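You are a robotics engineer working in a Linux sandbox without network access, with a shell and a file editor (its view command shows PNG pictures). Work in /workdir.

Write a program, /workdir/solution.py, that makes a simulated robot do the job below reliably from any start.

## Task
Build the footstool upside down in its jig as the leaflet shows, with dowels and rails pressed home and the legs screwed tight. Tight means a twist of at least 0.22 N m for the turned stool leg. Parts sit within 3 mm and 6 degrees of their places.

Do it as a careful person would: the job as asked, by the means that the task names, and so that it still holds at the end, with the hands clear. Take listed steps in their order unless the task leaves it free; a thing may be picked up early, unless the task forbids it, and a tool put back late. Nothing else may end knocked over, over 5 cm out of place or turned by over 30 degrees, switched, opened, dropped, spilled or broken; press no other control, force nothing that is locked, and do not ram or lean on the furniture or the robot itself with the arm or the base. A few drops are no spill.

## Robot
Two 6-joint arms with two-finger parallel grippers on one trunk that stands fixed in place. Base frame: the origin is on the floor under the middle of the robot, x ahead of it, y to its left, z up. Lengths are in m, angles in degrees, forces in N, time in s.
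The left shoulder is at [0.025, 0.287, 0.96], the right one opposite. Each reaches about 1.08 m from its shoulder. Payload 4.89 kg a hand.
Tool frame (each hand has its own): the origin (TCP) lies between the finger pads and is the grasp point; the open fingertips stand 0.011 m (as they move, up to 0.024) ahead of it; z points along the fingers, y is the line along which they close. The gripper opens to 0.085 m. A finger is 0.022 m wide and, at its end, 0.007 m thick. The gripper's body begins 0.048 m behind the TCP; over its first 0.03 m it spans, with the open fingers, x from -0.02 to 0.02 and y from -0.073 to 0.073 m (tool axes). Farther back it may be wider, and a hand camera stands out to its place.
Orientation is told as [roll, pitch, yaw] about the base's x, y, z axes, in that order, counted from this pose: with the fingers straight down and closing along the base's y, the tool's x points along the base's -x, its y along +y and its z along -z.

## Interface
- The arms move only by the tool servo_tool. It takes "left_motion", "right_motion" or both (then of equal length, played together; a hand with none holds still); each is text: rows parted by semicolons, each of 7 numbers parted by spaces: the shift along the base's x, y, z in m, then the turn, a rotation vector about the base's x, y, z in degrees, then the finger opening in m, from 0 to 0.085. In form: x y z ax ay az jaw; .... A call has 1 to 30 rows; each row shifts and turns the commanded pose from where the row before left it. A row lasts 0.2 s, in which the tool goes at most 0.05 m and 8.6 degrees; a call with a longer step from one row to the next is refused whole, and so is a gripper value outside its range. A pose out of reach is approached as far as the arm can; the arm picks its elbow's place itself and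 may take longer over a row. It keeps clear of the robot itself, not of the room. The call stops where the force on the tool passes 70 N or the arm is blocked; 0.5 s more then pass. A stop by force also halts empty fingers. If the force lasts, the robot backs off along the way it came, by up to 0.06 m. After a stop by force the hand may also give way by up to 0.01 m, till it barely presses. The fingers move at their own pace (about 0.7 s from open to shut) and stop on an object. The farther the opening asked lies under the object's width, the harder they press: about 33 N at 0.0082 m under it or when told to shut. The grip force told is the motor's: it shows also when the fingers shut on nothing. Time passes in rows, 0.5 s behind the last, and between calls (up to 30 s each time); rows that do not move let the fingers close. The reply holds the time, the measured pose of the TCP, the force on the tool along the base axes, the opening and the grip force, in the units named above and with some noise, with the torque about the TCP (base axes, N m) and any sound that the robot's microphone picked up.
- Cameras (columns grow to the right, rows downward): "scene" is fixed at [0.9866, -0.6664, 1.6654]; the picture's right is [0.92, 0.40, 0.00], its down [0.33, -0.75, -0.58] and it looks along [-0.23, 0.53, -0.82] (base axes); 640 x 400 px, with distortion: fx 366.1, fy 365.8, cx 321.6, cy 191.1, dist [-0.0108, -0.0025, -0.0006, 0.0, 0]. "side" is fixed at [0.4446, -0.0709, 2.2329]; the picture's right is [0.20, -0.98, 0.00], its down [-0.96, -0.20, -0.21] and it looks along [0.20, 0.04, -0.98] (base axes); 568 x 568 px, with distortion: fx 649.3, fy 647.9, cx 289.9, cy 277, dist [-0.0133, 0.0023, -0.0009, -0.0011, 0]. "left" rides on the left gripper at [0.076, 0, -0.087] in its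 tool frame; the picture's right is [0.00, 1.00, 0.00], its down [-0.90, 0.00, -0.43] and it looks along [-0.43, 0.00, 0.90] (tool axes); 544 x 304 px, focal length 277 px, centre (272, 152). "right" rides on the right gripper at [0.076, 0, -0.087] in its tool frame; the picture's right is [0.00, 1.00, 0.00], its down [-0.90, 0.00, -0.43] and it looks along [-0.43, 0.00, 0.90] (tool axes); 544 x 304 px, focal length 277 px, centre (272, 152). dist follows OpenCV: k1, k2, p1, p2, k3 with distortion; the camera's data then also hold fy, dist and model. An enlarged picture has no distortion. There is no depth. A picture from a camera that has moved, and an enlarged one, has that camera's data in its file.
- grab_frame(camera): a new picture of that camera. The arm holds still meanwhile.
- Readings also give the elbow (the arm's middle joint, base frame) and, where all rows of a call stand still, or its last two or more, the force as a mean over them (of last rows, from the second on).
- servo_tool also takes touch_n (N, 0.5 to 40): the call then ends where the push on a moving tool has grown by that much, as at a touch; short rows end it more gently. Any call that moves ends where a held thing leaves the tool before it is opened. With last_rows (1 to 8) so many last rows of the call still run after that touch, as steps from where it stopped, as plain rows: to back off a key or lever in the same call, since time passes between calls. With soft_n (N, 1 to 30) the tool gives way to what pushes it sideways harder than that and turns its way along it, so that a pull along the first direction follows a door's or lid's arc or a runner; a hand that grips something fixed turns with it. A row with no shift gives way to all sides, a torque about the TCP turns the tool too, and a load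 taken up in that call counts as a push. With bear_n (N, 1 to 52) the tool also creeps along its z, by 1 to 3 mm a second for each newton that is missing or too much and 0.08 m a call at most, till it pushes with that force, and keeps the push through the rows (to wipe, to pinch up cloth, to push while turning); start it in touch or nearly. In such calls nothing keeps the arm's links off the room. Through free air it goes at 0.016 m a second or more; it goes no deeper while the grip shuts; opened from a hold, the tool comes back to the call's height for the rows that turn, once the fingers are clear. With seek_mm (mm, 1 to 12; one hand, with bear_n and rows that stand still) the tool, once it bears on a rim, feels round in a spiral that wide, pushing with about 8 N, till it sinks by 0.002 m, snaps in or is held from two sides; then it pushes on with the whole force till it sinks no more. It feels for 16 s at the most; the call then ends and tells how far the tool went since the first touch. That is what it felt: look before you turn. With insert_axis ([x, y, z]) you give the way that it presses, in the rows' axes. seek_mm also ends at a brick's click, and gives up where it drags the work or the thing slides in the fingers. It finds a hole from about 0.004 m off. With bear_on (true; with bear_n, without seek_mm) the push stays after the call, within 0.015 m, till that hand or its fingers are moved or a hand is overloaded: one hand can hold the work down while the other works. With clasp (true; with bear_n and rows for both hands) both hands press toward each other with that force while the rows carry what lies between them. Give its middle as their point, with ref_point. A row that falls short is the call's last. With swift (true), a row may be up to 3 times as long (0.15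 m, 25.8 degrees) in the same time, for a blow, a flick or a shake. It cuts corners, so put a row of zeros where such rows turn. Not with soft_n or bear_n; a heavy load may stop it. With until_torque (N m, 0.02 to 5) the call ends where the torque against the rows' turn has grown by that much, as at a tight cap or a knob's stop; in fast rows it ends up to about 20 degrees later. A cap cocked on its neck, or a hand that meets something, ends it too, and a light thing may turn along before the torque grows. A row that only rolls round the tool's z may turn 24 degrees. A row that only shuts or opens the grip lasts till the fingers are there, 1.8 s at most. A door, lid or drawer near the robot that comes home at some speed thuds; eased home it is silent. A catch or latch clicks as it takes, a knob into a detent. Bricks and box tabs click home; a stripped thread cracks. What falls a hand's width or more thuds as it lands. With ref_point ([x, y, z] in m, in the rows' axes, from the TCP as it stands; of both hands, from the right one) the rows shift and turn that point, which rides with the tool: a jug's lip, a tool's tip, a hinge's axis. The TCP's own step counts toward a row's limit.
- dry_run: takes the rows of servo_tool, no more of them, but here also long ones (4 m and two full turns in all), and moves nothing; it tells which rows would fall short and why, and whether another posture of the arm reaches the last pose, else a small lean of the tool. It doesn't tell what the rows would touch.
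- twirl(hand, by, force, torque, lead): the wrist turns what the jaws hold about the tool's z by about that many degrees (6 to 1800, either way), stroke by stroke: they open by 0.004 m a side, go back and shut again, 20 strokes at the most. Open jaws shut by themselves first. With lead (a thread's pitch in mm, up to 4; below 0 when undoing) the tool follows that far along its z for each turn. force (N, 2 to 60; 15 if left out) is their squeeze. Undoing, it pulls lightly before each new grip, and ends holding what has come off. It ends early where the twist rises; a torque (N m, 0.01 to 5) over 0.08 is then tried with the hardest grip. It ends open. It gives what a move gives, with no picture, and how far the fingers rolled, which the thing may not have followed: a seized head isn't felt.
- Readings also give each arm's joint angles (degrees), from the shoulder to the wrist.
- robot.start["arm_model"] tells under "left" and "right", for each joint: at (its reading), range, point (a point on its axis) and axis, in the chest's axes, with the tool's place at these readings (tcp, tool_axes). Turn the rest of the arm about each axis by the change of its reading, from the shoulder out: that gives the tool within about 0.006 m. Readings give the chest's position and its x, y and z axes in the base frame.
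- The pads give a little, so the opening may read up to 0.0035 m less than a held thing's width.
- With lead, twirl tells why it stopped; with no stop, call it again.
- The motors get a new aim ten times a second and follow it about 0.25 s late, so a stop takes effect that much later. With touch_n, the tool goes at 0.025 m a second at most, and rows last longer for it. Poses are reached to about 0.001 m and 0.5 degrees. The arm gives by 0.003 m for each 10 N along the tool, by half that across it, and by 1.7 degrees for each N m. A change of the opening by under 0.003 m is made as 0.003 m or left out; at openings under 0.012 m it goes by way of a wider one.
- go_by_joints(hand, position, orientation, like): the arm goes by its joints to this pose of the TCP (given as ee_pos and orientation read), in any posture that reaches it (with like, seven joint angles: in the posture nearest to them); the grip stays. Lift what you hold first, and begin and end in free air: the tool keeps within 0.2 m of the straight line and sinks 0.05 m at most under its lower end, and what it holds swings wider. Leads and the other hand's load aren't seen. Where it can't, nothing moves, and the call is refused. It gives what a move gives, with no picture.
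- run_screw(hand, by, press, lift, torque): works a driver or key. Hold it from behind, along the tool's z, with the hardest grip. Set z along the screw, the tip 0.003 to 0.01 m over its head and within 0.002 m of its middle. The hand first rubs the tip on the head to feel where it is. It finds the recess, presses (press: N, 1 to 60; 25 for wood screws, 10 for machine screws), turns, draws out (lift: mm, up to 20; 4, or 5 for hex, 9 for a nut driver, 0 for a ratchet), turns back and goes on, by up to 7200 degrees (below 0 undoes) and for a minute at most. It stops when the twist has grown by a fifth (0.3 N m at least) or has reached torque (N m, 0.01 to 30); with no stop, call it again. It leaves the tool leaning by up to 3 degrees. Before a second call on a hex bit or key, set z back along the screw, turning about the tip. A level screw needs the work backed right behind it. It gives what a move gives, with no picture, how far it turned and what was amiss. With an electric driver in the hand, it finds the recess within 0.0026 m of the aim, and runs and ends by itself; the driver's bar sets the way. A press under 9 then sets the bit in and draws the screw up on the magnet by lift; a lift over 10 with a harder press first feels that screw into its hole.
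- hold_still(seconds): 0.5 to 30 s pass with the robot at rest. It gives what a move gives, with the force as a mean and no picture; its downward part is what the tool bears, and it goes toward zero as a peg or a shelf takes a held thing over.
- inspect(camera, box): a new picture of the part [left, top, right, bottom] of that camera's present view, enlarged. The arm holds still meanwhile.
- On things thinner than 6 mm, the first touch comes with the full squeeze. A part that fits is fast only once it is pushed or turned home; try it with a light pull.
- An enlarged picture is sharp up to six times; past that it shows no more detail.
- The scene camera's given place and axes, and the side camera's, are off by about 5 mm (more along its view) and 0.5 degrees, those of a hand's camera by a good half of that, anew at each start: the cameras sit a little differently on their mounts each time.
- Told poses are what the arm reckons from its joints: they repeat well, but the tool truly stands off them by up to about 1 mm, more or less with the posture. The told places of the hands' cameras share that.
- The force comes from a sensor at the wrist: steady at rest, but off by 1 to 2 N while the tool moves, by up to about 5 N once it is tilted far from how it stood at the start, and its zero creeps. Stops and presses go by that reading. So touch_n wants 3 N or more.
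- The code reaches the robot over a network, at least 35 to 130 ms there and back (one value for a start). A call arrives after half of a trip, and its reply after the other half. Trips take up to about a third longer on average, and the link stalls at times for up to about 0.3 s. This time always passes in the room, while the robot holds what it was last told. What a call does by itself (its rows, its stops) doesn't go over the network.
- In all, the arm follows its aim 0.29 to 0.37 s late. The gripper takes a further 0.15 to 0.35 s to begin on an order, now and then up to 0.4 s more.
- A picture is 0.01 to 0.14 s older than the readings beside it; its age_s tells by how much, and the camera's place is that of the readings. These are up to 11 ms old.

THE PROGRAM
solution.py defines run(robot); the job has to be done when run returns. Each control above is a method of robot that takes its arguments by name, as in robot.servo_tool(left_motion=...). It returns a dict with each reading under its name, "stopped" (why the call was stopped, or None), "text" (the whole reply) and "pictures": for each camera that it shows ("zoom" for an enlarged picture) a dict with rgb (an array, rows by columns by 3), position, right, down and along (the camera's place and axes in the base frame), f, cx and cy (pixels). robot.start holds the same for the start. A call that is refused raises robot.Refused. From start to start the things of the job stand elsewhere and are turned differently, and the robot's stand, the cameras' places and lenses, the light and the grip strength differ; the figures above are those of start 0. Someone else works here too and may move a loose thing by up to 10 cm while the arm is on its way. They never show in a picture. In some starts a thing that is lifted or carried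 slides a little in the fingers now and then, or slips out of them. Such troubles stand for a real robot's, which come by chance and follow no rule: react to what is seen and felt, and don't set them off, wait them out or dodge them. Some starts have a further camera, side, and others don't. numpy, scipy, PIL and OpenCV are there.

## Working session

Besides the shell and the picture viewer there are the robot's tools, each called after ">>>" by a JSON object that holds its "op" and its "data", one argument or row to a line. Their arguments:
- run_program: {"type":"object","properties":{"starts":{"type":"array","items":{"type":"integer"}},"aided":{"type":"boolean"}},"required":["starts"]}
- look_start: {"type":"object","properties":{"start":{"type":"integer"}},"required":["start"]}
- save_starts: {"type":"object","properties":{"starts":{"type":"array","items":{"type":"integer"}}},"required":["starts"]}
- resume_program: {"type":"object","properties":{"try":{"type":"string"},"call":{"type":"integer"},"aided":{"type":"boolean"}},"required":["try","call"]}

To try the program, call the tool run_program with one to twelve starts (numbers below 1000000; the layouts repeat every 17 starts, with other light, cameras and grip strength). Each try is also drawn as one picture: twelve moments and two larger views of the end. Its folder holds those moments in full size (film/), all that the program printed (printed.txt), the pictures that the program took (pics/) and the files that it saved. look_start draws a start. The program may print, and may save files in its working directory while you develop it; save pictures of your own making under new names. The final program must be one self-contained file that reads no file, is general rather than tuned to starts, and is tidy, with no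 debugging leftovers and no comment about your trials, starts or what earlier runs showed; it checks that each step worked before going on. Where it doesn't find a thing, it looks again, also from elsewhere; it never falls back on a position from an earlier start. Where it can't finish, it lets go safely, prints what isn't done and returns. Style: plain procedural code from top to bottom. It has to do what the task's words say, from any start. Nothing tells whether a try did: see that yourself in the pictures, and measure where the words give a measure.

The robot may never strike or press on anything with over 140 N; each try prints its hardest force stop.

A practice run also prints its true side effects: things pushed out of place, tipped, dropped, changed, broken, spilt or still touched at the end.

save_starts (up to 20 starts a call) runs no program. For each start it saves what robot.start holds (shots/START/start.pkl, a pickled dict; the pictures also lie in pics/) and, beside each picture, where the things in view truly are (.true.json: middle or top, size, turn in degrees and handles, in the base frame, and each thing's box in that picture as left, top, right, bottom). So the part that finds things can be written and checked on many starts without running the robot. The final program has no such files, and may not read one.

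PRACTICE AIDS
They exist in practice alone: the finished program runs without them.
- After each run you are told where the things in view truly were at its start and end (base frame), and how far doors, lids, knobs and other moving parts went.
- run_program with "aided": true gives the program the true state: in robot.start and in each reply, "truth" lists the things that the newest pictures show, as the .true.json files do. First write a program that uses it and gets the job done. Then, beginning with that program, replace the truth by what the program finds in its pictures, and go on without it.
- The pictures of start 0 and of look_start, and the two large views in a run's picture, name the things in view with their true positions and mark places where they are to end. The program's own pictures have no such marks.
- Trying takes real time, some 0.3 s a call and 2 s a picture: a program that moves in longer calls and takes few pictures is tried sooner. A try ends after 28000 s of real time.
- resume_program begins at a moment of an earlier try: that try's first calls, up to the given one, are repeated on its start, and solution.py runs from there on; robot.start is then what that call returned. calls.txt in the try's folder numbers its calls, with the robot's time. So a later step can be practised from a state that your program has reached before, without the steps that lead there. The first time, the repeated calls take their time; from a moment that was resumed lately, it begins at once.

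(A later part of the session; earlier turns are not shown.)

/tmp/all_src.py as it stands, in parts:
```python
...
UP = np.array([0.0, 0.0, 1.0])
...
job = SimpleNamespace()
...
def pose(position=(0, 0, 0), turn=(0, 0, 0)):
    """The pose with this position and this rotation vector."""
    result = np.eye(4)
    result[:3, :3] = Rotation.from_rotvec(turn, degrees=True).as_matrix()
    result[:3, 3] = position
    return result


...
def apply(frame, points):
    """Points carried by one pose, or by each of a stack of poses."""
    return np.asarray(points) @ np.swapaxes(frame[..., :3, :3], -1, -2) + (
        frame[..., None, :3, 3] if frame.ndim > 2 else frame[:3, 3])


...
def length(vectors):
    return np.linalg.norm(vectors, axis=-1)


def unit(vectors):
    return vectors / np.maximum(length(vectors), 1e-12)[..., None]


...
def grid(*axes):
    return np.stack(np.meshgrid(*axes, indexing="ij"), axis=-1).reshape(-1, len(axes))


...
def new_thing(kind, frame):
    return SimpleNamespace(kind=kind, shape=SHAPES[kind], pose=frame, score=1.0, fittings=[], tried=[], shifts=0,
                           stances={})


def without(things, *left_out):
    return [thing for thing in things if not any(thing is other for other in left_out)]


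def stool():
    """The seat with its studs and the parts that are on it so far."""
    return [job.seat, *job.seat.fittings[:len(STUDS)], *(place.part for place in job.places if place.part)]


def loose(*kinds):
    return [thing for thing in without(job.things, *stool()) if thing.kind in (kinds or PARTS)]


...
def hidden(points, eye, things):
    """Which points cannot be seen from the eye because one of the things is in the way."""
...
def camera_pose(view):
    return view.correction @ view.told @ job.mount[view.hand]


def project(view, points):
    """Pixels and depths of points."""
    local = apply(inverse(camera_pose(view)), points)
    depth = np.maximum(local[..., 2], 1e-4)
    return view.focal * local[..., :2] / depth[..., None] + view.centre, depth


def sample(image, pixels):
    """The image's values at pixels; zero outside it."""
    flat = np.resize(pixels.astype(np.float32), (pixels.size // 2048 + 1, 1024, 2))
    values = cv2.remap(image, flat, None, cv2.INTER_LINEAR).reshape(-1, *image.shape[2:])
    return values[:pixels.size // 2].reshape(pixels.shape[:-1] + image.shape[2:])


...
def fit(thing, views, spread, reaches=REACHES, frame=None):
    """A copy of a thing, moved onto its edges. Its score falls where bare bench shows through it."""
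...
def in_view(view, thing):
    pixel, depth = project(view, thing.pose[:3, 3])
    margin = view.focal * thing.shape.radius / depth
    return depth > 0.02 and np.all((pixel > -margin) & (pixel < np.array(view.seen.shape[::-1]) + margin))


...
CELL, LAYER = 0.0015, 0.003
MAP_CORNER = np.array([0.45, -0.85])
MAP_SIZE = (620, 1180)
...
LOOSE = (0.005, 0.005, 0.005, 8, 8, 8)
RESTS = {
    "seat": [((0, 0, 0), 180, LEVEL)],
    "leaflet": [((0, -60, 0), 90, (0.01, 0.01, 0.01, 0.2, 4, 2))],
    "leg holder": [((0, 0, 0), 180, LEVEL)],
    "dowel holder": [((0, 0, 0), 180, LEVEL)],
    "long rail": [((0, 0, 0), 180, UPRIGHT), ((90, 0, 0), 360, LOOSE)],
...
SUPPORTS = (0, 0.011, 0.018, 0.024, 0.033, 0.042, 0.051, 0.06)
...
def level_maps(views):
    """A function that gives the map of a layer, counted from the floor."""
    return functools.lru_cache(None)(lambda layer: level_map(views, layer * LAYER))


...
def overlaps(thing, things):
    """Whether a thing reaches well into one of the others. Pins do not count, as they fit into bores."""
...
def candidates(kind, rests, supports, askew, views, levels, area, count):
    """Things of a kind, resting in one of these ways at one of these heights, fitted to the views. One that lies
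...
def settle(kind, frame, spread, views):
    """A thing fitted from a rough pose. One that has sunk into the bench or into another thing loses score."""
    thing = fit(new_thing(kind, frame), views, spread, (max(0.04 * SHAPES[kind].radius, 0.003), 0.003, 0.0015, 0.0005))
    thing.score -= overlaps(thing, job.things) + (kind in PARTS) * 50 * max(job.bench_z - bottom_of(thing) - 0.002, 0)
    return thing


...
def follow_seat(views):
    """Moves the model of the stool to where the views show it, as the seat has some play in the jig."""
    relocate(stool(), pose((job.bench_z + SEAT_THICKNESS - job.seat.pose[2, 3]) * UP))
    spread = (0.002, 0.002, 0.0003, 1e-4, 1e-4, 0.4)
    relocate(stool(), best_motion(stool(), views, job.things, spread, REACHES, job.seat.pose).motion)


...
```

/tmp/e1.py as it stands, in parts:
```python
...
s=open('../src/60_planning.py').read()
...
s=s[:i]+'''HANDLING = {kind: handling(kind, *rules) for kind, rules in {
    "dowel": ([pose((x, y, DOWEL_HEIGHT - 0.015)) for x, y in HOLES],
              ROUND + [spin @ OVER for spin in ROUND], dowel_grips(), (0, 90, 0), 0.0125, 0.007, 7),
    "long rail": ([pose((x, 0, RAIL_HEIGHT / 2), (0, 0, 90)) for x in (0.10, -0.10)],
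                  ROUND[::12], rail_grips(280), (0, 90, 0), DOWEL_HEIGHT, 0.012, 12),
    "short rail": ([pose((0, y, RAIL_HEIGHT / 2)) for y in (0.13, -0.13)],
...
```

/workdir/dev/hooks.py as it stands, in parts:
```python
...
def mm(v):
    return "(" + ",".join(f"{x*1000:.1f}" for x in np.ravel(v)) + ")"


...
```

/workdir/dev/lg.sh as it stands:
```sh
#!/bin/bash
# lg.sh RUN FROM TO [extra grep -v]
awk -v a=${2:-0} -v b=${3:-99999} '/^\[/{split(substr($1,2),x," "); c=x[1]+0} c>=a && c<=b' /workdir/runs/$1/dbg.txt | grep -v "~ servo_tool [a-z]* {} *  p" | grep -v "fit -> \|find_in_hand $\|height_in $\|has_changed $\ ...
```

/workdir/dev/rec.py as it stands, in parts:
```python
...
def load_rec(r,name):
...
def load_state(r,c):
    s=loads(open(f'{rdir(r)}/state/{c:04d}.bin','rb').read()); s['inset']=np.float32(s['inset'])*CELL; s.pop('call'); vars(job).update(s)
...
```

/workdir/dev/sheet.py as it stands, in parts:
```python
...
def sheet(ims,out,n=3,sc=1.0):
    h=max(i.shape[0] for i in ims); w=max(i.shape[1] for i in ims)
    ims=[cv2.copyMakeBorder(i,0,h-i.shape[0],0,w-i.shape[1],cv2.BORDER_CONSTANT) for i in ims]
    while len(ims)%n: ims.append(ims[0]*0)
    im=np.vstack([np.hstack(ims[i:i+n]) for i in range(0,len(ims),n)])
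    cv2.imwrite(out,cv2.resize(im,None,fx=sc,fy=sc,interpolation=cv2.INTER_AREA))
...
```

View /workdir/runs/018_start14/film.png

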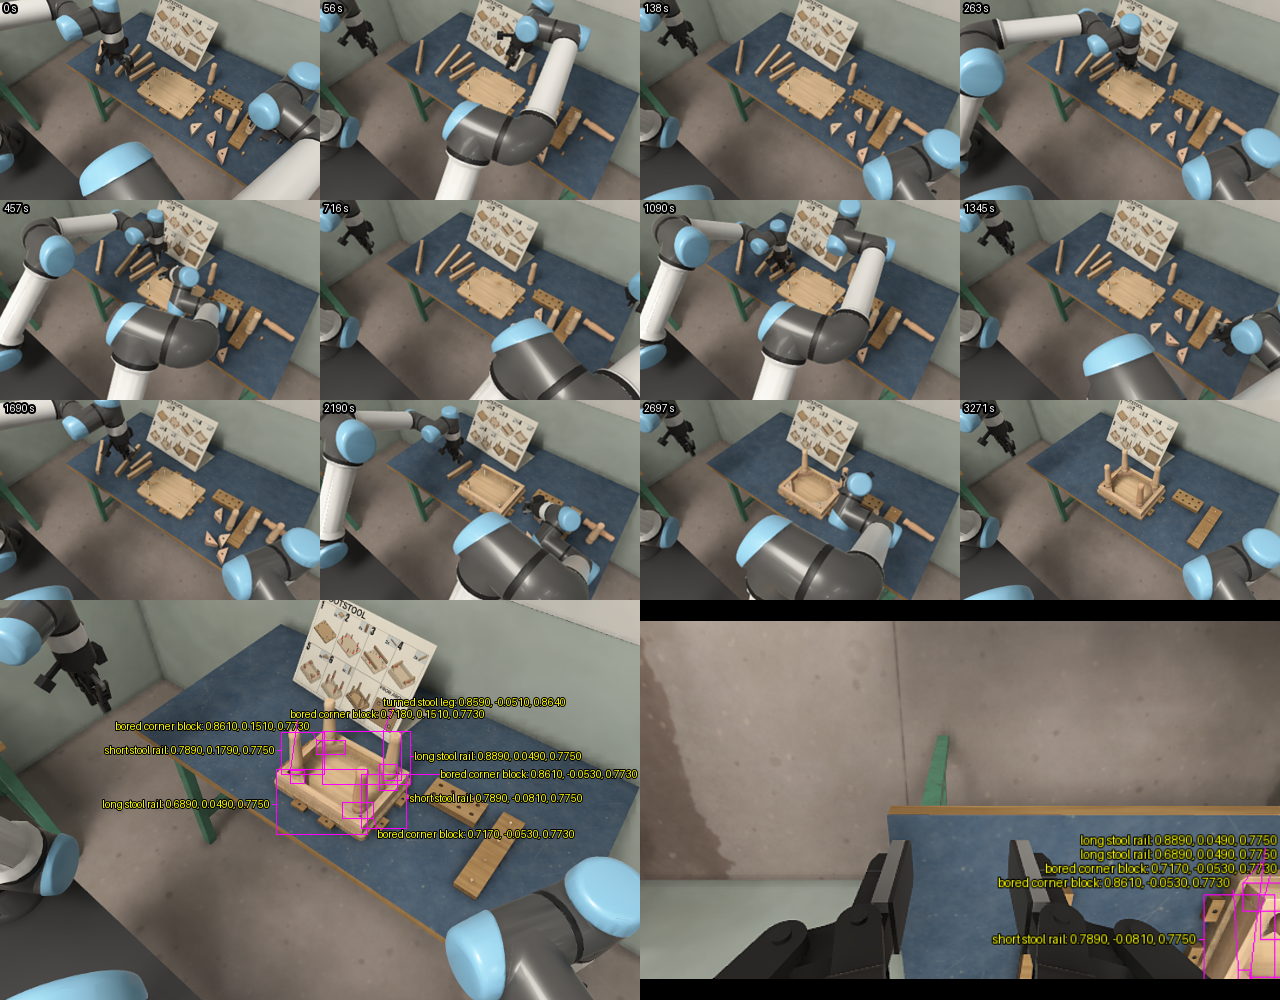

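```bash
cd /workdir; W=230 dev/lg.sh 018_start14 385 737 "height_in\|stool_views\|post_watcher\|take_stock\|clear_hands" | grep -v "^   \(leg\|block\|long\|short\)" | head -130
```

```text
[385 t=932] is_home -> True dowel(750.0,-80.1,760.2) z[0. 0. 1.] truth(750.0,-80.0,760.0) tilt 1 yaw 58.0
[385 t=932] === STEP {'dowel': 7, 'long rail': 0, 'short rail': 0, 'block': 0, 'leg': 0}
[385 t=932] plan_regrip 
[385 t=932] pick right dowel(852.0,47.5,763.0) z[ 0.541 -0.841 -0.   ] truth(852.0,48.0,763.0) tilt 90 yaw -146.0 grip(cost 6.0 tilt 90 p(0.0,-21.5,0.0) lean 0) cost 10.8 goal (650.0,230.0,745.0)
[388 t=965]   ~ right {'touch_n': 5}   p (846.7,41.8,796.4) F (-1.1,-0.1,0.8) M [-0.01 -0.11 -0.02] w (38.0)
[389 t=967]   ~ right {'touch_n': 5}   p (848.1,42.9,783.4) F (-0.4,-0.3,1.2) M [ 0.03 -0.03 -0.01] w (38.0)
[391 t=970] pick -> width (30.0) look s0.42 n56 moved (-0.8,-2.4,-0.0)
[391 t=970] put_down (650.0,230.0,745.0)
[395 t=984]   TEST DROP dowel (753.1,157.9,856.4)
[395 t=984] put_down TROUBLE test: dowel let fall
[395 t=984] look_again (753.1,157.9,856.4)
[423 t=1055] look_again -> missing []
[423 t=1055] === STEP {'dowel': 7, 'long rail': 0, 'short rail': 0, 'block': 0, 'leg': 0}
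[423 t=1055] stand_aside ['dowel']
[423 t=1055] stand_aside -> False
[423 t=1055] stand_aside []
[423 t=1055] stand_aside -> False
[423 t=1055] stand_aside ['short rail', 'leg', 'block']
[423 t=1055]   pick left short rail(800.2,264.2,757.0) z[-0. -0.  1.] truth(800.0,264.0,757.0) tilt 0 yaw 79.0 grip(cost 0.0 tilt 0 p(-0.0,0.0,23.1) lean 0) cost 1.0 goal (710.0,620.0,757.0)
[426 t=1090]     ~ left {'touch_n': 5}   p (798.6,262.9,791.3) F (-0.2,-0.2,0.7) M [ 0.02 -0.01  0.04] w (28.1)
[427 t=1092]     ~ left {'touch_n': 5}   p (799.3,263.5,780.4) F (-0.9,-0.7,1.0) M [ 0.08 -0.09  0.03] w (28.1)
[429 t=1096]   pick -> width (20.1) look s0.77 n50 moved (-0.7,-0.8,0.1)
[429 t=1096]   put_down (710.0,620.0,757.0)
[431 t=1099]     TEST DROP short rail (799.0,319.6,818.8)
[431 t=1099]   put_down TROUBLE test: short rail let fall
[431 t=1099] stand_aside TROUBLE test: short rail let fall
[431 t=1099] look_again (799.0,319.6,818.8)
[441 t=1121] look_again -> missing []
[441 t=1121] === STEP {'dowel': 7, 'long rail': 0, 'short rail': 0, 'block': 0, 'leg': 0}
[441 t=1121] pick left dowel(868.9,119.9,811.0) z[-0.652  0.     0.758] truth(890.0,120.0,761.0) tilt 0 yaw 130.0 grip(cost 0.0 tilt 0 p(-0.0,0.0,26.3) lean 0) cost 1.3 goal (690.8,-20.9,760.1)
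[443 t=1130] pick TROUBLE the dowel is not where it was
[443 t=1130] look_again (868.9,119.9,811.0)
[451 t=1149] look_again -> missing []
   dowel(696.1,114.0,773.0) z[ 0. -0.  1.] truth(690.0,120.0,760.0) tilt 1 yaw -89.0
[451 t=1149] === STEP {'dowel': 7, 'long rail': 0, 'short rail': 0, 'block': 0, 'leg': 0}
[451 t=1149] pick left dowel(696.1,114.0,773.0) z[ 0. -0.  1.] truth(690.0,120.0,760.0) tilt 1 yaw -89.0 grip(cost 0.8 tilt 0 p(-2.0,0.0,29.3) lean 0) cost 2.3 goal (690.8,-20.5,760.5)
[454 t=1169]   ~ left {'touch_n': 5}   p (690.7,118.2,814.5) F (-1.1,-0.4,0.8) M [ 0.05 -0.15  0.03] w (18.2)
[455 t=1170]   ~ left {'touch_n': 5}   p (690.6,118.5,802.4) F (-0.1,-0.4,1.1) M [0.05 0.   0.05] w (18.2)
[457 t=1174] pick TROUBLE the fingers did not close on the dowel
[458 t=1177]   ~ left {'touch_n': 10}   p (690.3,118.7,852.6) F (-0.3,0.0,0.7) M [-0.03 -0.02  0.01] w (18.2)
[458 t=1177] look_again (690.6,118.4,802.4)
[483 t=1233] look_again -> missing []
[483 t=1233] === STEP {'dowel': 7, 'long rail': 0, 'short rail': 0, 'block': 0, 'leg': 0}
[483 t=1233] stand_aside ['dowel']
[483 t=1233] stand_aside -> False
[483 t=1233] stand_aside ['block']
[483 t=1233]   pick right block(666.7,-266.5,757.7) z[0. 0. 1.] truth(667.0,-266.0,756.0) tilt 0 yaw 21.0 grip(cost 0.0 tilt 0 p(-0.0,3.3,26.5) lean 0) cost 0.8 goal (800.0,-490.0,755.5)
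[487 t=1271]     ~ right {'touch_n': 5}   p (665.5,-267.1,796.9) F (-1.1,-0.5,0.8) M [ 0.07 -0.14 -0.01] w (43.2)
[488 t=1273]     ~ right {'touch_n': 5}   p (665.6,-266.9,784.1) F (-1.0,-0.8,0.7) M [ 0.11 -0.12 -0.01] w (43.2)
[490 t=1276]   pick -> width (34.7) look s0.67 n100 moved (-0.4,-0.5,0.0)
[490 t=1276]   put_down (800.0,-490.0,755.5)
[492 t=1281]     ~ right {}  ['heard: thud'] p (738.3,-356.2,984.0) F (-1.2,-0.5,0.4) M [ 0.05 -0.15 -0.02] w (47.2)
[492 t=1281]     TEST DROP block (739.7,-359.3,957.3)
[492 t=1281]   put_down TROUBLE test: block let fall
[492 t=1281] stand_aside TROUBLE test: block let fall
[492 t=1281] look_again (739.7,-359.3,957.3)
[501 t=1296] look_again -> missing []
   dowel(715.1,-338.3,752.7) z[ 0.95  -0.18  -0.254] truth(750.0,-80.0,760.0) tilt 1 yaw 58.0
[501 t=1296] === STEP {'dowel': 7, 'long rail': 0, 'short rail': 0, 'block': 0, 'leg': 0}
[501 t=1296] pick left dowel(715.1,-338.3,752.7) z[ 0.95  -0.18  -0.254] truth(750.0,-80.0,760.0) tilt 1 yaw 58.0 grip(cost 3.9 tilt 60 p(-18.0,-0.0,23.1) lean 0) cost 8.9 goal (690.3,-20.5,760.9)
[505 t=1313]   ~ left {'touch_n': 5}   p (695.1,-317.6,781.1) F (-1.6,0.2,0.7) M [ 0.06 -0.14  0.13] w (18.2)
[506 t=1315]   ~ left {'touch_n': 5}   p (698.8,-325.4,772.6) F (-1.4,-0.7,1.4) M [ 0.25 -0.12  0.15] w (18.2)
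[508 t=1320] pick TROUBLE the fingers did not close on the dowel
[509 t=1323]   ~ left {'touch_n': 10}   p (686.2,-296.3,811.5) F (-1.4,-1.1,1.1) M [ 0.27 -0.14  0.15] w (18.2)
[509 t=1323] look_again (698.4,-325.7,777.5)
[519 t=1348] look_again -> missing []
   dowel(715.8,-338.2,752.7) z[-0.96   0.116  0.255] truth(750.0,-80.0,760.0) tilt 1 yaw 58.0
[519 t=1348] === STEP {'dowel': 7, 'long rail': 0, 'short rail': 0, 'block': 0, 'leg': 0}
[519 t=1348] pick left dowel(715.8,-338.2,752.7) z[-0.96   0.116  0.255] truth(750.0,-80.0,760.0) tilt 1 yaw 58.0 grip(cost 4.2 tilt 60 p(-21.0,-0.0,20.1) lean 0) cost 10.5 goal (690.5,-20.3,761.0)
[523 t=1365]   ~ left {'touch_n': 5}   p (699.5,-316.2,784.3) F (-1.5,0.4,1.4) M [ 0.13 -0.12  0.12] w (18.2)
[524 t=1367]   ~ left {'touch_n': 5}   p (702.7,-323.1,773.2) F (-2.2,-0.9,1.5) M [ 0.3  -0.19  0.21] w (18.2)
[526 t=1371] pick TROUBLE the fingers did not close on the dowel
[527 t=1374]   ~ left {'touch_n': 10}   p (690.9,-293.7,812.4) F (-1.6,-0.5,0.3) M [ 0.14 -0.18  0.12] w (18.2)
[527 t=1374] look_again (702.9,-323.1,777.9)
[537 t=1399] look_again -> missing []
   dowel(715.6,-337.7,752.7) z[-0.958  0.132  0.255] truth(750.0,-80.0,760.0) tilt 1 yaw 58.0
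[537 t=1399] === STEP {'dowel': 7, 'long rail': 0, 'short rail': 0, 'block': 0, 'leg': 0}
[537 t=1399] pick left dowel(715.6,-337.7,752.7) z[-0.958  0.132  0.255] truth(750.0,-80.0,760.0) tilt 1 yaw 58.0 grip(cost 4.5 tilt 60 p(-21.0,0.0,20.1) lean 0) cost 12.6 goal (690.2,-20.5,760.9)
[541 t=1416]   ~ left {'touch_n': 5}   p (701.1,-312.3,783.3) F (-3.2,-0.7,1.7) M [ 0.29 -0.3   0.28] w (18.2)
[542 t=1418]   ~ left {'touch_n': 5}   p (703.8,-320.9,773.5) F (-2.1,-0.3,1.4) M [ 0.21 -0.21  0.18] w (18.2)
[544 t=1422] pick TROUBLE the fingers did not close on the dowel
[545 t=1426]   ~ left {'touch_n': 10}   p (692.9,-292.7,813.7) F (-1.9,0.2,0.1) M [ 0.05 -0.22  0.14] w (18.2)
[545 t=1426] look_again (703.5,-321.1,778.1)
[555 t=1450] look_again -> missing []
   dowel(716.5,-335.9,752.7) z[-0.954  0.16   0.253] truth(750.0,-80.0,760.0) tilt 1 yaw 58.0
[555 t=1450] === STEP {'dowel': 7, 'long rail': 0, 'short rail': 0, 'block': 0, 'leg': 0}
[555 t=1450] pick left dowel(716.5,-335.9,752.7) z[-0.954  0.16   0.253] truth(750.0,-80.0,760.0) tilt 1 yaw 58.0 grip(cost 4.2 tilt 60 p(-18.0,0.0,23.1) lean 0) cost 14.8 goal (690.2,-20.8,761.1)
[559 t=1467]   ~ left {'touch_n': 5}   p (696.4,-312.4,782.1) F (-1.6,-0.7,0.5) M [ 0.17 -0.18  0.15] w (18.2)
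[560 t=1469]   ~ left {'touch_n': 5}   p (699.8,-319.7,772.4) F (-1.7,-0.6,1.8) M [ 0.25 -0.14  0.15] w (18.2)
[562 t=1474] pick TROUBLE the fingers did not close on the dowel
[563 t=1477]   ~ left {'touch_n': 10}   p (689.1,-289.6,810.7) F (-1.0,-0.7,0.5) M [ 0.19 -0.12  0.09] w (18.2)
[563 t=1477] look_again (699.7,-320.3,776.5)
[573 t=1502] look_again -> missing []
   dowel(717.8,-335.7,747.4) z[-0.982 -0.013  0.19 ] truth(750.0,-80.0,760.0) tilt 1 yaw 58.0
[573 t=1502] === STEP {'dowel': 7, 'long rail': 0, 'short rail': 0, 'block': 0, 'leg': 0}
[573 t=1502] stand_aside ['dowel']
[573 t=1502] stand_aside -> False
[573 t=1502] stand_aside []
[573 t=1502] stand_aside -> False
[573 t=1502] stand_aside ['leg', 'block', 'short rail']
[573 t=1502]   pick right leg(976.0,-85.3,815.0) z[0. 0. 1.]  grip(cost 1.3 tilt 30 p(-11.7,-0.0,71.2) lean 0) cost 1.9 goal (830.0,-490.0,815.0)
[577 t=1546]     ~ right {'touch_n': 5}   p (960.5,-94.0,896.5) F (-1.8,0.3,1.0) M [-0.11 -0.15 -0.1 ] w (39.9)
[578 t=1547]     ~ right {'touch_n': 5}   p (965.2,-90.4,886.4) F (-2.0,0.0,0.7) M [-0.03 -0.2  -0.08] w (39.9)
[580 t=1551]   pick -> width (29.0) look s0.35 n20 moved (-0.1,-0.0,0.0)
[580 t=1551]   put_down (830.0,-490.0,815.0)
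[583 t=1562]     ~ right {'touch_n': 4}   p (818.3,-493.8,886.6) F (-2.3,0.3,4.1) M [-0.02 -0.15 -0.07] w (29.0)
[585 t=1566] stand_aside -> True
[585 t=1566] === STEP {'dowel': 7, 'long rail': 0, 'short rail': 0, 'block': 0, 'leg': 0}
[585 t=1566] stand_aside ['dowel']
[585 t=1566] stand_aside -> False
[585 t=1566] stand_aside []
[585 t=1566] stand_aside -> False
[585 t=1566] stand_aside ['block', 'short rail']
[585 t=1566]   pick right block(667.3,-175.8,755.5) z[-0. -0.  1.] truth(668.0,-176.0,756.0) tilt 0 yaw -4.0 grip(cost 0.0 tilt 0 p(-0.0,3.3,26.5) lean 0) cost 0.8 goal (680.0,-520.0,755.5)
[589 t=1609]     ~ right {'touch_n': 5}   p (667.2,-176.6,793.4) F (-0.5,-0.5,1.1) M [ 0.05 -0.06  0.  ] w (43.2)
[590 t=1611]     ~ right {'touch_n': 5}   p (667.1,-176.9,781.9) F (-0.5,-0.5,0.8) M [ 0.04 -0.06 -0.01] w (43.2)
[592 t=1614]   pick -> width (34.7) look s0.69 n98 moved (0.0,-0.5,0.1)
[592 t=1614]   put_down (680.0,-520.0,755.5)
[594 t=1618]     TEST DROP block (696.8,-350.5,822.8)
[594 t=1618]   put_down TROUBLE test: block let fall
[594 t=1618] stand_aside TROUBLE test: block let fall
[594 t=1618] look_again (696.8,-350.5,822.8)
[683 t=1834] look_again -> missing []
[683 t=1834] === STEP {'dowel': 7, 'long rail': 0, 'short rail': 0, 'block': 0, 'leg': 0}
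[683 t=1834] plan_regrip 
[683 t=1834] pick left dowel(768.6,147.5,763.0) z[ 0.733 -0.681  0.   ] truth(768.0,148.0,763.0) tilt 90 yaw -130.0 grip(cost 5.1 tilt 90 p(-21.0,-0.0,-19.0) lean 0) cost 9.7 goal (650.0,-130.0,755.0)
[686 t=1874]   ~ left {'touch_n': 5}   p (782.3,134.3,795.8) F (-1.2,0.4,0.8) M [-0.06 -0.14  0.06] w (18.2)
[687 t=1876]   ~ left {'touch_n': 5}   p (782.3,134.3,784.5) F (-0.9,-0.2,1.1) M [ 0.01 -0.09  0.05] w (18.2)
[689 t=1879] pick -> width (9.9) look s0.61 n65 moved (-0.6,-0.4,-0.0)
[689 t=1879] put_down (650.0,-130.0,755.0)
```

```bash
cd /workdir; ls runs/018_start14/rec | grep stock | tr '\n' ' '; echo; cat dev/lib.py; cat dev/d2.py; cat dev/t9.py
```

```text
0054_stock.pkl 0112_stock.pkl 0127_stock.pkl 0144_stock.pkl 0286_stock.pkl 0302_stock.pkl 0328_stock.pkl 0406_stock.pkl 0423_stock.pkl 0441_stock.pkl 0451_stock.pkl 0466_stock.pkl 0483_stock.pkl 0501_stock.pkl 0519_stock.pkl 0537_stock.pkl 0555_stock.pkl 0573_stock.pkl 0603_stock.pkl 0619_stock.pkl 0645_stock.pkl 0683_stock.pkl 0784_stock.pkl 0801_stock.pkl 1064_stock.pkl 
"""Loads src/*.py into this namespace for offline work."""
import glob,pickle,sys,time,os
import numpy as np, cv2
sys.path.insert(0,'/workdir/dev')
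from sheet import sheet
_src=''.join(open(f).read() for f in sorted(glob.glob('/workdir/src/*.py')))
open('/tmp/all_src.py','w').write(_src)
exec(compile(_src,'/tmp/all_src.py','exec'),globals())
np.set_printoptions(precision=4,suppress=True,linewidth=160)
def rundir(n): return glob.glob(f'/workdir/runs/{int(n):03d}_*')[0]
def fresh_job():
    job.opening={h:OPEN for h in HANDS}; job.things=[]; job.hold=None; job.snapped=False; job.seat=None; job.chance=np.random.default_rng(0); job.places=[SimpleNamespace(kind=k,local=l,part=None,done=False) for k in PARTS for l in HANDLING[k].places]
    job.bench_z=BENCH_HEIGHT; job.bench_front=0.45; job.mount={h:np.eye(4) for h in HANDS}; job.bench_warmth={h:-0.35 for h in HANDS}
def load_views(n):
    D=pickle.load(open(f'/workdir/data/s{n}.pkl' if isinstance(n,int) else n,'rb')); fresh_job(); V=[]
    for r in D['raw']:
        job.reading=r['reading']; v=read_picture(r['hand'],r['picture']); v.rgb=r['picture']['rgb']; v.reading=r['reading']; V.append(v)
    return V,D
def draw(view,things,sc=2,occl=None,col=(0,255,0)):
    im=cv2.resize(view.rgb[:,:,::-1],None,fx=sc,fy=sc,interpolation=cv2.INTER_CUBIC)
    for t in things:
        if not in_view(view,t): continue
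        p,n=visible_outline(t,view,things if occl is None else occl)
        if not len(p): continue
        for q in (project(view,p)[0]+0.5)*sc-0.5: cv2.circle(im,tuple(np.int32(q*16+0.5).tolist()),10,col,-1,cv2.LINE_AA,4)
    return im
def ortho(view,z,img,x0=0.5,y0=-0.7,cell=0.0015,shape=(1040,540)):
    P=np.array([[view.focal,0,view.centre[0]],[0,view.focal,view.centre[1]],[0,0,1]])@inverse(camera_pose(view))[:3]
    H=P@np.array([[cell,0,x0],[0,cell,y0],[0,0,z],[0,0,1]])
    return cv2.warpPerspective(img,H,shape[::-1],flags=cv2.INTER_LINEAR|cv2.WARP_INVERSE_MAP)

def truth(D):
    t=D['start']['truth']; return t['things'] if isinstance(t,dict) else t
from rec import *
import re,subprocess
out=subprocess.run(r'grep -H "height_in -> None \[[0-9]*: s0.[5-9]" /workdir/runs/017_start*/dbg.txt',shell=True,capture_output=True,text=True).stdout
ims=[]
for l in out.strip().split('\n'):
    run,call=re.search(r'runs/(\w+)/dbg.txt:\[(\d+)',l).groups()
    V,R=load_rec(run,f'{int(call):04d}_height')
    place=job.places[R['extra'][0]]
    part=job.hold.part if job.hold else place.part
    goal=job.seat.pose@place.local
    F=[]
    bel=part.pose
    for h in np.arange(0.001, HANDLING[place.kind].engaged + 0.004, 0.004):
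        part.pose=shifted(goal,h*UP); t=fit(part,V,(0.0005, 0.0005, 0.003, 1, 1, 0.5), REACHES[1:]); F.append(t)
    best=max(F,key=lambda t:t.score+0.3*t.firmness)
    print(run,call,place.kind,'hold' if job.hold else '',mm(best.pose[:3,3]-goal[:3,3]),dg(turn_between(goal,best.pose)),round(best.score,2),'truth',truth_of.__call__ and None)
    D.truth=R['truth']; print('    ',about(best))
    part.pose=best.pose
    ims+=[overlay(v,[part],1) for v in V][:3]
    ims+=[ims[-1]*0]*(-len(ims)%3)
sheet(ims,'/workdir/v/a.png',3)
"""Monte Carlo of the planner on fallen parts."""
import sys; sys.path.insert(0,'dev')
from t6 import *
import t6
FALLEN={"dowel":[(0,90,0)],"leg":[(0,91,0)],"long rail":[(90,0,0),(90,0,0),(180,0,0),(0,0,0)],"block":[(90,0,0),(-90,0,0),(-84.9,35.2,35.2),(0,0,0)]}
FALLEN["short rail"]=FALLEN["long rail"]
def _look(spot):
    if job.cur.part.kind=='block' and not any(t is job.cur.part for t in job.things):
        job.things.append(new_thing('block',pose((*job.cur.part.pose[:2,3],job.bench_z+0.0155),(0,0,job.rng.uniform(-180,180)))))
lib.look_again=_look
def case(seed,kind):
    rng=np.random.default_rng(seed); n=seed%17
    V,job.D=load_model(n); job.rng=rng
    if missing('block'): t6._look(None)
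    order=list(PARTS); k=order.index(kind); ps=[p for p in job.places if p.kind==kind]
    left=rng.permutation(len(ps))[:rng.integers(1,3)]
    for p in job.places:
        if order.index(p.kind)<k or p.kind==kind and not any(p is ps[i] for i in left):
            p.part=loose(p.kind)[rng.integers(len(loose(p.kind)))]; p.part.pose=job.seat.pose@p.local; p.done=True
    part=loose(kind)[0]; others=without(job.things,part); start=part.pose[:3,3]
    r=rng.integers(len(FALLEN[kind]))
    for _ in range(300):
        xy=start+(job.seat.pose[:3,3]-start)*rng.uniform(0,1.2)+rng.normal(0,0.06,3)
        f=pose(turn=(0,0,rng.uniform(-180,180)))@pose(turn=FALLEN[kind][r]); t=new_thing(kind,f)
        ground=job.bench_z+(SEAT_THICKNESS if distance(job.seat,np.array([*xy[:2],job.bench_z+0.01]))<-0.005 else 0)
        t.pose=shifted(f,(*xy[:2],ground-bottom_of(t)))
        def gap(P):
            q=new_thing(kind,shifted(P,0.0005*UP)); 
            return min(clearance(apply(q.pose,q.shape.core)[None],0.0,others)[0]-0.002,min(distance(q,apply(o.pose,o.shape.core)).min()-0.002 for o in others if o.kind in('stud','dowel','peg')))
        if gap(t.pose)>-0.0003 and job.inset[tuple(cells(t.pose[:3,3]))]>0.05: break
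    else: return None
    wall=False
    if kind in('dowel','leg') and rng.random()<0.7:
        d=unit(np.cross(t.pose[:3,2],UP))*rng.choice([-1,1])*0.001
        for s in range(60):
            if gap(shifted(t.pose,d))<-0.0003: wall=True; break
            t.pose=shifted(t.pose,d)
    part.pose=t.pose
    return part,f"{kind} seed {seed} L{n} rest {r} {'wall' if wall else ''} {'seat' if ground>job.bench_z else ''} {np.round(t.pose[:2,3],2)}"
def trial(a):
    c=case(*a)
    if c is None: return 'skip'
    part,text=c; OUT.clear(); t=time.time(); kind=a[1]
    for _ in range(14):
        if not open_places() or open_places()[0].kind!=kind: break
        try:
            if not next_step(): OUT.append('STUCK'); break
        except Trouble as e: OUT.append('TROUBLE '+e.args[0]); break
    else: OUT.append('LOOP')
    return f'{text} {time.time()-t:.0f}s: '+' '.join(OUT)
def _drag(push):
    part=min(loose(),key=lambda p:distance(p,push.tool[:3,3]+push.tool[:3,2]*0.024)); rolled=abs(length(push.slide)-0.016)<1e-6
    part.pose=shifted(part.pose,push.slide/(2 if rolled else 1)); OUT.append('(DRAG %s%s)'%(part.kind,' roll'*int(rolled)))
lib.drag=_drag
if __name__=='__main__':
    import multiprocessing as mp
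    cv2.setNumThreads(1)
    with mp.Pool(2) as p:
        for r in p.imap(trial,[(s,k) for k in sys.argv[1].split(',') for s in eval(sys.argv[2])]): print(r,flush=True)
```

```bash
cd /workdir/dev; export OMP_NUM_THREADS=1 OPENBLAS_NUM_THREADS=1; cat > d3.py <<'E'
from rec import *
import sys
def crops(run,name,pos,yaw,tilt,n=12):
    V,R=load_rec(run,name)
    t=new_thing('dowel',pose(pos,(0,0,yaw))@pose(turn=(0,tilt,0)))
    ims=[]
    for v in V:
        p,d=project(v,t.pose[:3,3])
        if 30<p[0]<514 and 30<p[1]<274 and v.seen[int(p[1]),int(p[0])]:
            x,y=np.int32(p); ims.append(cv2.resize(v.rgb[y-30:y+30,x-30:x+30,::-1],None,fx=3.5,fy=3.5,interpolation=cv2.INTER_CUBIC))
    best=max((fit(new_thing('dowel',pose(pos,(0,0,a))@pose(turn=(0,tilt,0))),V,LOOSE) for a in range(0,180,15)),key=lambda t:t.score)
    print(run,name,len(V),len(ims),'score',round(best.score,2),best.evidence,mm(best.pose[:3,3]),best.pose[:3,2])
    ims=ims[:6]; ims+=[ims[0]*0]*(6-len(ims))
    return ims
ims=crops('018_start14','0406_stock',(0.768,0.148,0.763),0,90)+crops('018_start14','0423_stock',(0.768,0.148,0.763),0,90)+crops('018_start14','0683_stock',(0.768,0.148,0.763),0,90)+crops('018_start7','0158_stock',(0.850,0.160,0.773),0,0)+crops('018_start6','0472_stock',(0.737,0.262,0.763),0,90)
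sheet(ims,'/workdir/v/a.png',6)
E
python d3.py
```

```text
018_start14 0406_stock 4 4 score 0.48 253 (767.3,148.2,766.0) [-0.6621  0.7473 -0.0568]
018_start14 0423_stock 12 11 score 0.47 692 (768.1,147.4,763.1) [-0.7529  0.6574 -0.0324]
018_start14 0683_stock 42 14 score 0.46 1098 (769.2,147.9,761.7) [-0.7437  0.6685  0.0071]
018_start7 0158_stock 12 10 score 0.51 538 (849.3,160.4,773.9) [-0.0219  0.0084  0.9997]
018_start6 0472_stock 42 14 score 0.44 976 (737.5,262.4,764.1) [0.5473 0.8366 0.0243]
```

View /workdir/v/a.png

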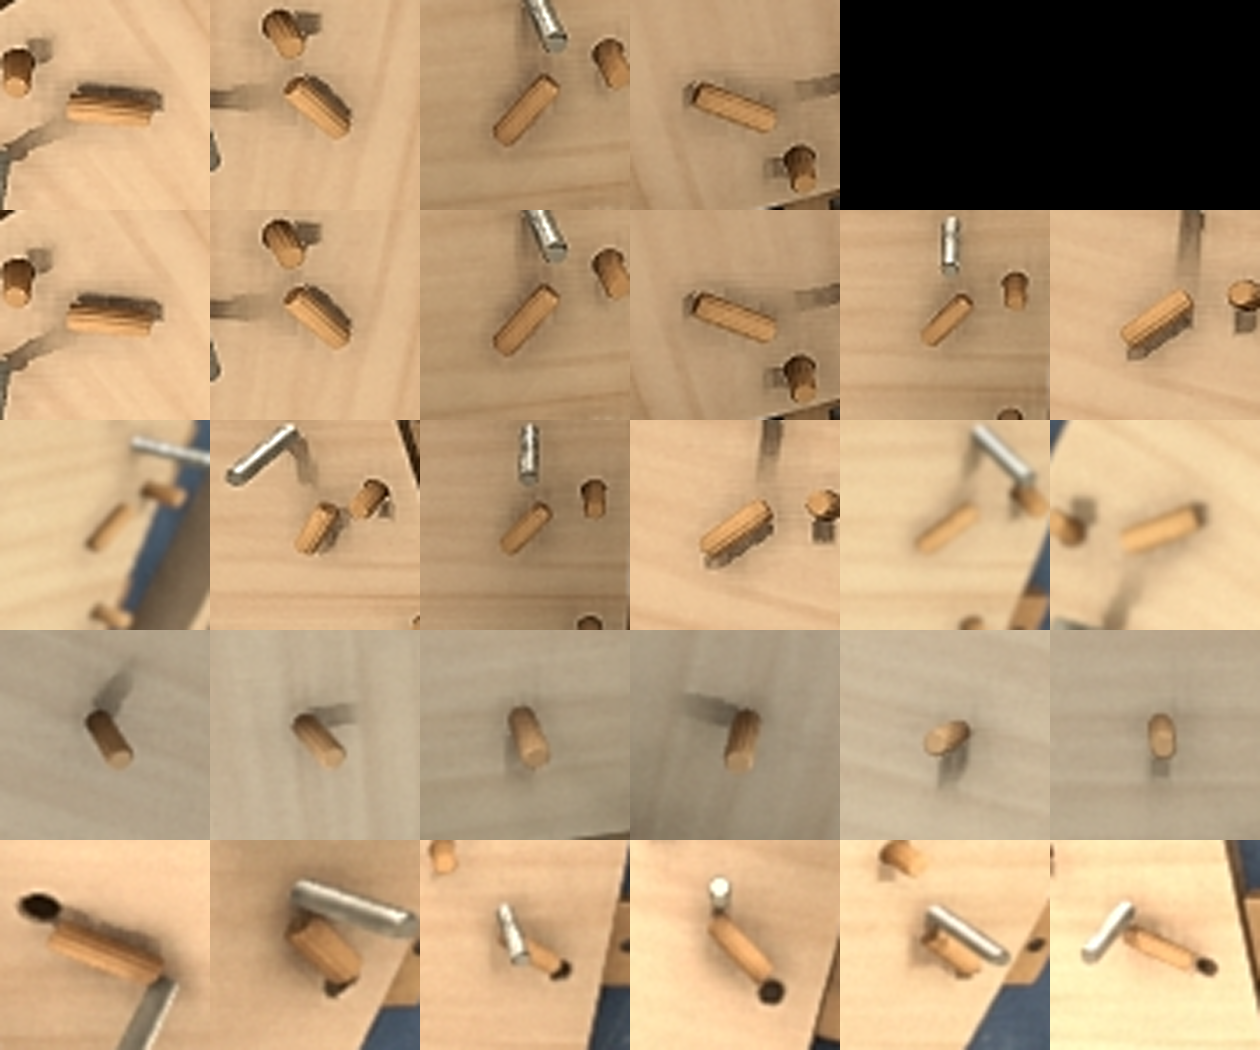

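```bash
cd /workdir/dev; export OMP_NUM_THREADS=1 OPENBLAS_NUM_THREADS=1; ls ../runs/01[678]*/rec/*stock* | wc -l; cat > d4.py <<'E'
from rec import *
import sys,multiprocessing as mp
def contrast(thing,views):
    axis=apply(thing.pose,np.linspace(-0.011,0.011,8)[:,None]*UP); out=[]
    for v in views:
        if not in_view(v,thing): continue
        eye=camera_pose(v)[:3,3]
        side=unit(np.cross(axis-eye,thing.pose[:3,2]))
        pts=axis[~hidden(axis,eye,without(job.things,thing))]; side=side[:len(pts)]
        px=project(v,np.array([pts+k*side for k in (-0.0085,-0.002,0.002,0.0085)]))[0]
        ok=sample(v.masks,px)[...,0].min(axis=0)>250 if len(pts) else np.zeros(0,bool)
        if ok.sum()>=3:
            w=sample(np.float32(v.warmth),px[:,ok]); 
            out.append(np.median((w[1]+w[2])/2-np.maximum(w[0],w[3])))
    return np.array(out)
def one(f):
    run=f.split('/')[3]; name=os.path.basename(f)[:-4]
    st=sorted(int(os.path.basename(x)[:-4]) for x in glob.glob(f'/workdir/runs/{run}/state/*.bin'))
    load_state(run,st[0]); inset=job.inset
    V,R=load_rec(run,name); job.inset=inset
    if sum(p.done for p in job.places)>=8 or not R['truth']: return []
    T=[t for t in R['truth'] if 'dowel' in t['name'] and 'centre' in t]
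    rows=[]; follow_seat(V)
    old=loose('dowel'); job.things=without(job.things,*old)
    for t in T:
        c=np.array(t['centre'])
        if any(length(s.pose[:3,3]-c)<0.006 for s in stool() if s.kind=='dowel'): continue
        near=[o for o in old if length(o.pose[:3,3]-c)<0.003]
        starts=[near[0].pose] if near else [pose(c,(0,0,a))@pose(turn=(0,t.get('tilt',0),0)) for a in range(0,360,20)]
        b=max((settle('dowel',s,LOOSE,V) for s in starts),key=lambda x:x.score)
        if length(b.pose[:3,3]-c)>0.004: b.pose[:3,3]=c; b.score=-1
        job.things.append(b)
        if b.evidence>50: rows.append(('real',run,name,len(V),mm(c),t.get('tilt'),b))
    levels=level_maps(V); area=job.inset>0
    if len(V)<6:
        spot=np.mean([camera_pose(v)[:3,3]+camera_pose(v)[:3,2]*0.37 for v in V],axis=0)
        area=length(grid(*map(np.arange, MAP_SIZE)) * CELL + MAP_CORNER - spot[:2]).reshape(MAP_SIZE) < 0.2
    for askew in (False,True):
        for b in candidates('dowel',RESTS['dowel'],SUPPORTS,askew,V,levels,area,4):
            if b.evidence>50 and b.score>0.3 and not overlaps(b,job.things): rows.append(('ghost',run,name,len(V),mm(b.pose[:3,3]),round(np.degrees(np.arccos(abs(b.pose[2,2])))),b))
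    res=[]
    for r in rows:
        b=r[-1]; c=contrast(b,V); res.append(r[:-1]+(b.score,b.firmness,b.evidence,c,b.pose))
    return res
if __name__=='__main__':
    cv2.setNumThreads(1)
    fs=sorted(glob.glob('/workdir/runs/01[78]*/rec/*stock*'))
    out=[]
    with mp.Pool(2,maxtasksperchild=10) as p:
        for r in p.imap(one,fs): out+=r
    pickle.dump(out,open('/workdir/data/dowel_scores.pkl','wb'))
E
time timeout 560 python d4.py
```

```text
258
real	9m20.015s
user	15m53.453s
sys	0m7.972s
```

```bash
cd /workdir/dev; export OMP_NUM_THREADS=1 OPENBLAS_NUM_THREADS=1; python - <<'E'
s=open('d4.py').read()
s=s.replace("        for r in p.imap(one,fs): out+=r\n    pickle.dump(out,open('/workdir/data/dowel_scores.pkl','wb'))","        for k,r in enumerate(p.imap_unordered(one,fs[::3]+fs[1::3]+fs[2::3])):\n            out+=r; pickle.dump(out,open('/workdir/data/dowel_scores.pkl','wb')); print(k,len(out),flush=True)")
open('d4.py','w').write(s)
E
nohup python d4.py > ../v/d4.log 2>&1 &
cd /workdir; W=220 dev/lg.sh 018_start6 540 700 "height_in\|stool_views\|post_watcher\|take_stock" | grep -v "^   \(leg\|block\|long\|short\)" | head -70
```

```text
[564 t=1413] look_again -> missing []
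   dowel(843.5,83.4,763.8) z[ 0.888  0.459 -0.   ] truth(842.0,85.0,763.0) tilt 90 yaw -63.0
   dowel(736.9,262.0,761.5) z[ 0.591  0.787 -0.177] truth(736.0,263.0,763.0) tilt 90 yaw 149.0
[564 t=1413] === STEP {'dowel': 5, 'long rail': 0, 'short rail': 0, 'block': 0, 'leg': 0}
[564 t=1413] plan_regrip 
[564 t=1413] pick left dowel(843.5,83.4,763.8) z[ 0.888  0.459 -0.   ] truth(842.0,85.0,763.0) tilt 90 yaw -63.0 grip(cost 6.0 tilt 90 p(-0.0,-21.5,0.0) lean 0) cost 11.2 goal (650.0,320.0,745.8)
[567 t=1454]   ~ left {'touch_n': 5}   p (839.5,87.0,797.6) F (-0.3,-0.7,0.3) M [ 0.14 -0.05  0.  ] w (38.1)
[568 t=1455]   ~ left {'touch_n': 5}   p (840.5,85.6,784.7) F (0.1,-0.5,0.0) M [0.1 0.  0. ] w (38.1)
[570 t=1458] pick -> width (30.5) look s0.26 n57 moved (-1.1,-0.4,0.0)
[570 t=1458] put_down (650.0,320.0,745.8)
[573 t=1468]   ~ left {'touch_n': 4} STOP:row 17: touch  p (650.6,321.0,766.6) F (0.1,-0.9,0.5) M [ 0.1   0.04 -0.02] w (30.5)
[575 t=1472] === STEP {'dowel': 5, 'long rail': 0, 'short rail': 0, 'block': 0, 'leg': 0}
[575 t=1472] pick right dowel(650.0,320.0,745.8) z[-1. -0. -0.] truth(650.0,323.0,745.0) tilt 90 yaw -93.0 grip(cost 3.1 tilt 15 p(-14.3,-0.0,25.5) lean 0) cost 8.1 goal (829.9,19.8,761.6)
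[579 t=1491] pick TROUBLE the dowel is not where it was
[579 t=1491] clear_hands 
[579 t=1491] look_again (650.0,320.0,745.8)
[581 t=1498] look_again TROUBLE the right arm did not get through: None
[581 t=1498] clear_hands 
[581 t=1498] look_again (384.1,-285.9,770.3)
[589 t=1512] look_again -> missing []
   
[589 t=1512] === STEP {'dowel': 5, 'long rail': 0, 'short rail': 0, 'block': 0, 'leg': 0}
[589 t=1512] pick right dowel(649.8,320.0,745.8) z[-1.     0.011  0.   ] truth(650.0,323.0,745.0) tilt 90 yaw -93.0 grip(cost 3.4 tilt 15 p(-14.3,0.0,25.5) lean 0) cost 10.0 goal (830.2,19.5,760.2)
[592 t=1530] pick TROUBLE the right arm did not get through: None
[592 t=1530] clear_hands 
[592 t=1530] look_again (456.8,194.0,885.3)
[602 t=1554] look_again -> missing []
   
[602 t=1554] === STEP {'dowel': 5, 'long rail': 0, 'short rail': 0, 'block': 0, 'leg': 0}
[602 t=1554] pick right dowel(650.5,322.7,745.8) z[-0.999  0.051 -0.   ] truth(650.0,323.0,745.0) tilt 90 yaw -93.0 grip(cost 3.9 tilt 15 p(-14.3,-0.0,28.5) lean 0) cost 12.2 goal (829.7,19.5,761.7)
[606 t=1576] pick TROUBLE the dowel is not where it was
[606 t=1576] clear_hands 
[606 t=1576] look_again (650.5,322.7,745.8)
[608 t=1583] look_again TROUBLE the right arm did not get through: None
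[608 t=1583] clear_hands 
[608 t=1583] look_again (301.5,-150.7,832.0)
[616 t=1597] look_again -> missing []
   
[616 t=1597] === STEP {'dowel': 5, 'long rail': 0, 'short rail': 0, 'block': 0, 'leg': 0}
[616 t=1597] pick right dowel(650.5,322.7,745.8) z[-0.999  0.051 -0.   ] truth(650.0,323.0,745.0) tilt 90 yaw -93.0 grip(cost 4.2 tilt 15 p(-14.3,0.0,28.5) lean 0) cost 14.0 goal (830.9,20.9,760.6)
[620 t=1616]   ~ right {'touch_n': 5}   p (607.6,325.1,763.3) F (-0.8,-1.5,0.6) M [-0.06  0.08  0.  ] w (17.9)
[621 t=1617]   ~ right {'touch_n': 5}   p (619.9,324.6,760.3) F (-0.3,-1.5,0.3) M [-0.06  0.07 -0.01] w (17.9)
[623 t=1621] pick -> width (9.5) look s0.71 n58 moved (-2.0,0.7,-0.0)
[623 t=1621] set_in dowel (830.9,20.9,760.6)
[629 t=1636]   find_in_hand -> dowel(831.2,22.2,787.4) z[-0.001 -0.004  1.   ] truth(830.0,21.0,787.0) tilt 2 yaw 123.0 off (1.5,-0.0,-1.8) (0.0,0.4,-0.0) [1: s0.73 f0.80 n67]
[633 t=1640]   find_in_hand -> dowel(830.1,21.3,779.0) z[0.002 0.004 1.   ] truth(830.0,20.0,779.0) tilt 2 yaw 124.0 off (1.8,0.1,-1.8) (0.0,0.2,-0.0) [1: s0.64 f0.73 n67]
[635 t=1645]   ~ right {'touch_n': 7} STOP:row 14: touch  p (834.9,5.2,796.8) F (-1.2,-0.5,1.9) M [ 0.11 -0.15 -0.04] w (9.5)
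[639 t=1649] set_in -> dowel(830.3,21.2,767.0) z[-0. -0.  1.] truth(830.0,20.0,766.0) tilt 1 yaw 124.0
[639 t=1649] press dowel (0, 0) 40
[643 t=1660]   ~ right {'touch_n': 40} STOP:row 25: touch ['heard: snap'] p (830.5,21.4,798.7) F (-2.3,-0.1,5.8) M [ 0.02 -0.08 -0.01] w (0.0)
[646 t=1662] is_home -> True dowel(830.7,20.6,760.9) z[-0. -0.  1.] truth(830.0,20.0,760.0) tilt 1 yaw 124.0
[646 t=1662] === STEP {'dowel': 6, 'long rail': 0, 'short rail': 0, 'block': 0, 'leg': 0}
[646 t=1662] stand_aside ['dowel', 'dowel']
[646 t=1662] stand_aside -> False
[646 t=1662] stand_aside []
[646 t=1662] stand_aside -> False
[646 t=1662] stand_aside []
[646 t=1662] stand_aside -> False
[646 t=1662] drag left (735.6,261.6,791.5) z[ 0.  0. -1.] slide (19.5,1.2,0.0)
[650 t=1681]   ~ left {'touch_n': 4} STOP:row 10: touch  p (735.9,261.6,792.3) F (0.2,-0.3,0.3) M [ 0.12 -0.01 -0.01] w (0.0)
[652 t=1686]   look_again (735.6,261.6,791.5)
[662 t=1707]   look_again -> missing []
   dowel(744.0,259.6,763.7) z[0.553 0.833 0.   ] truth(743.0,260.0,763.0) tilt 90 yaw -32.0
[662 t=1707] === STEP {'dowel': 6, 'long rail': 0, 'short rail': 0, 'block': 0, 'leg': 0}
[662 t=1707] stand_aside ['dowel', 'dowel']
[662 t=1707] stand_aside -> False
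[662 t=1707] stand_aside []
[662 t=1707] stand_aside -> False
[662 t=1707] stand_aside []
[662 t=1707] stand_aside -> False
```

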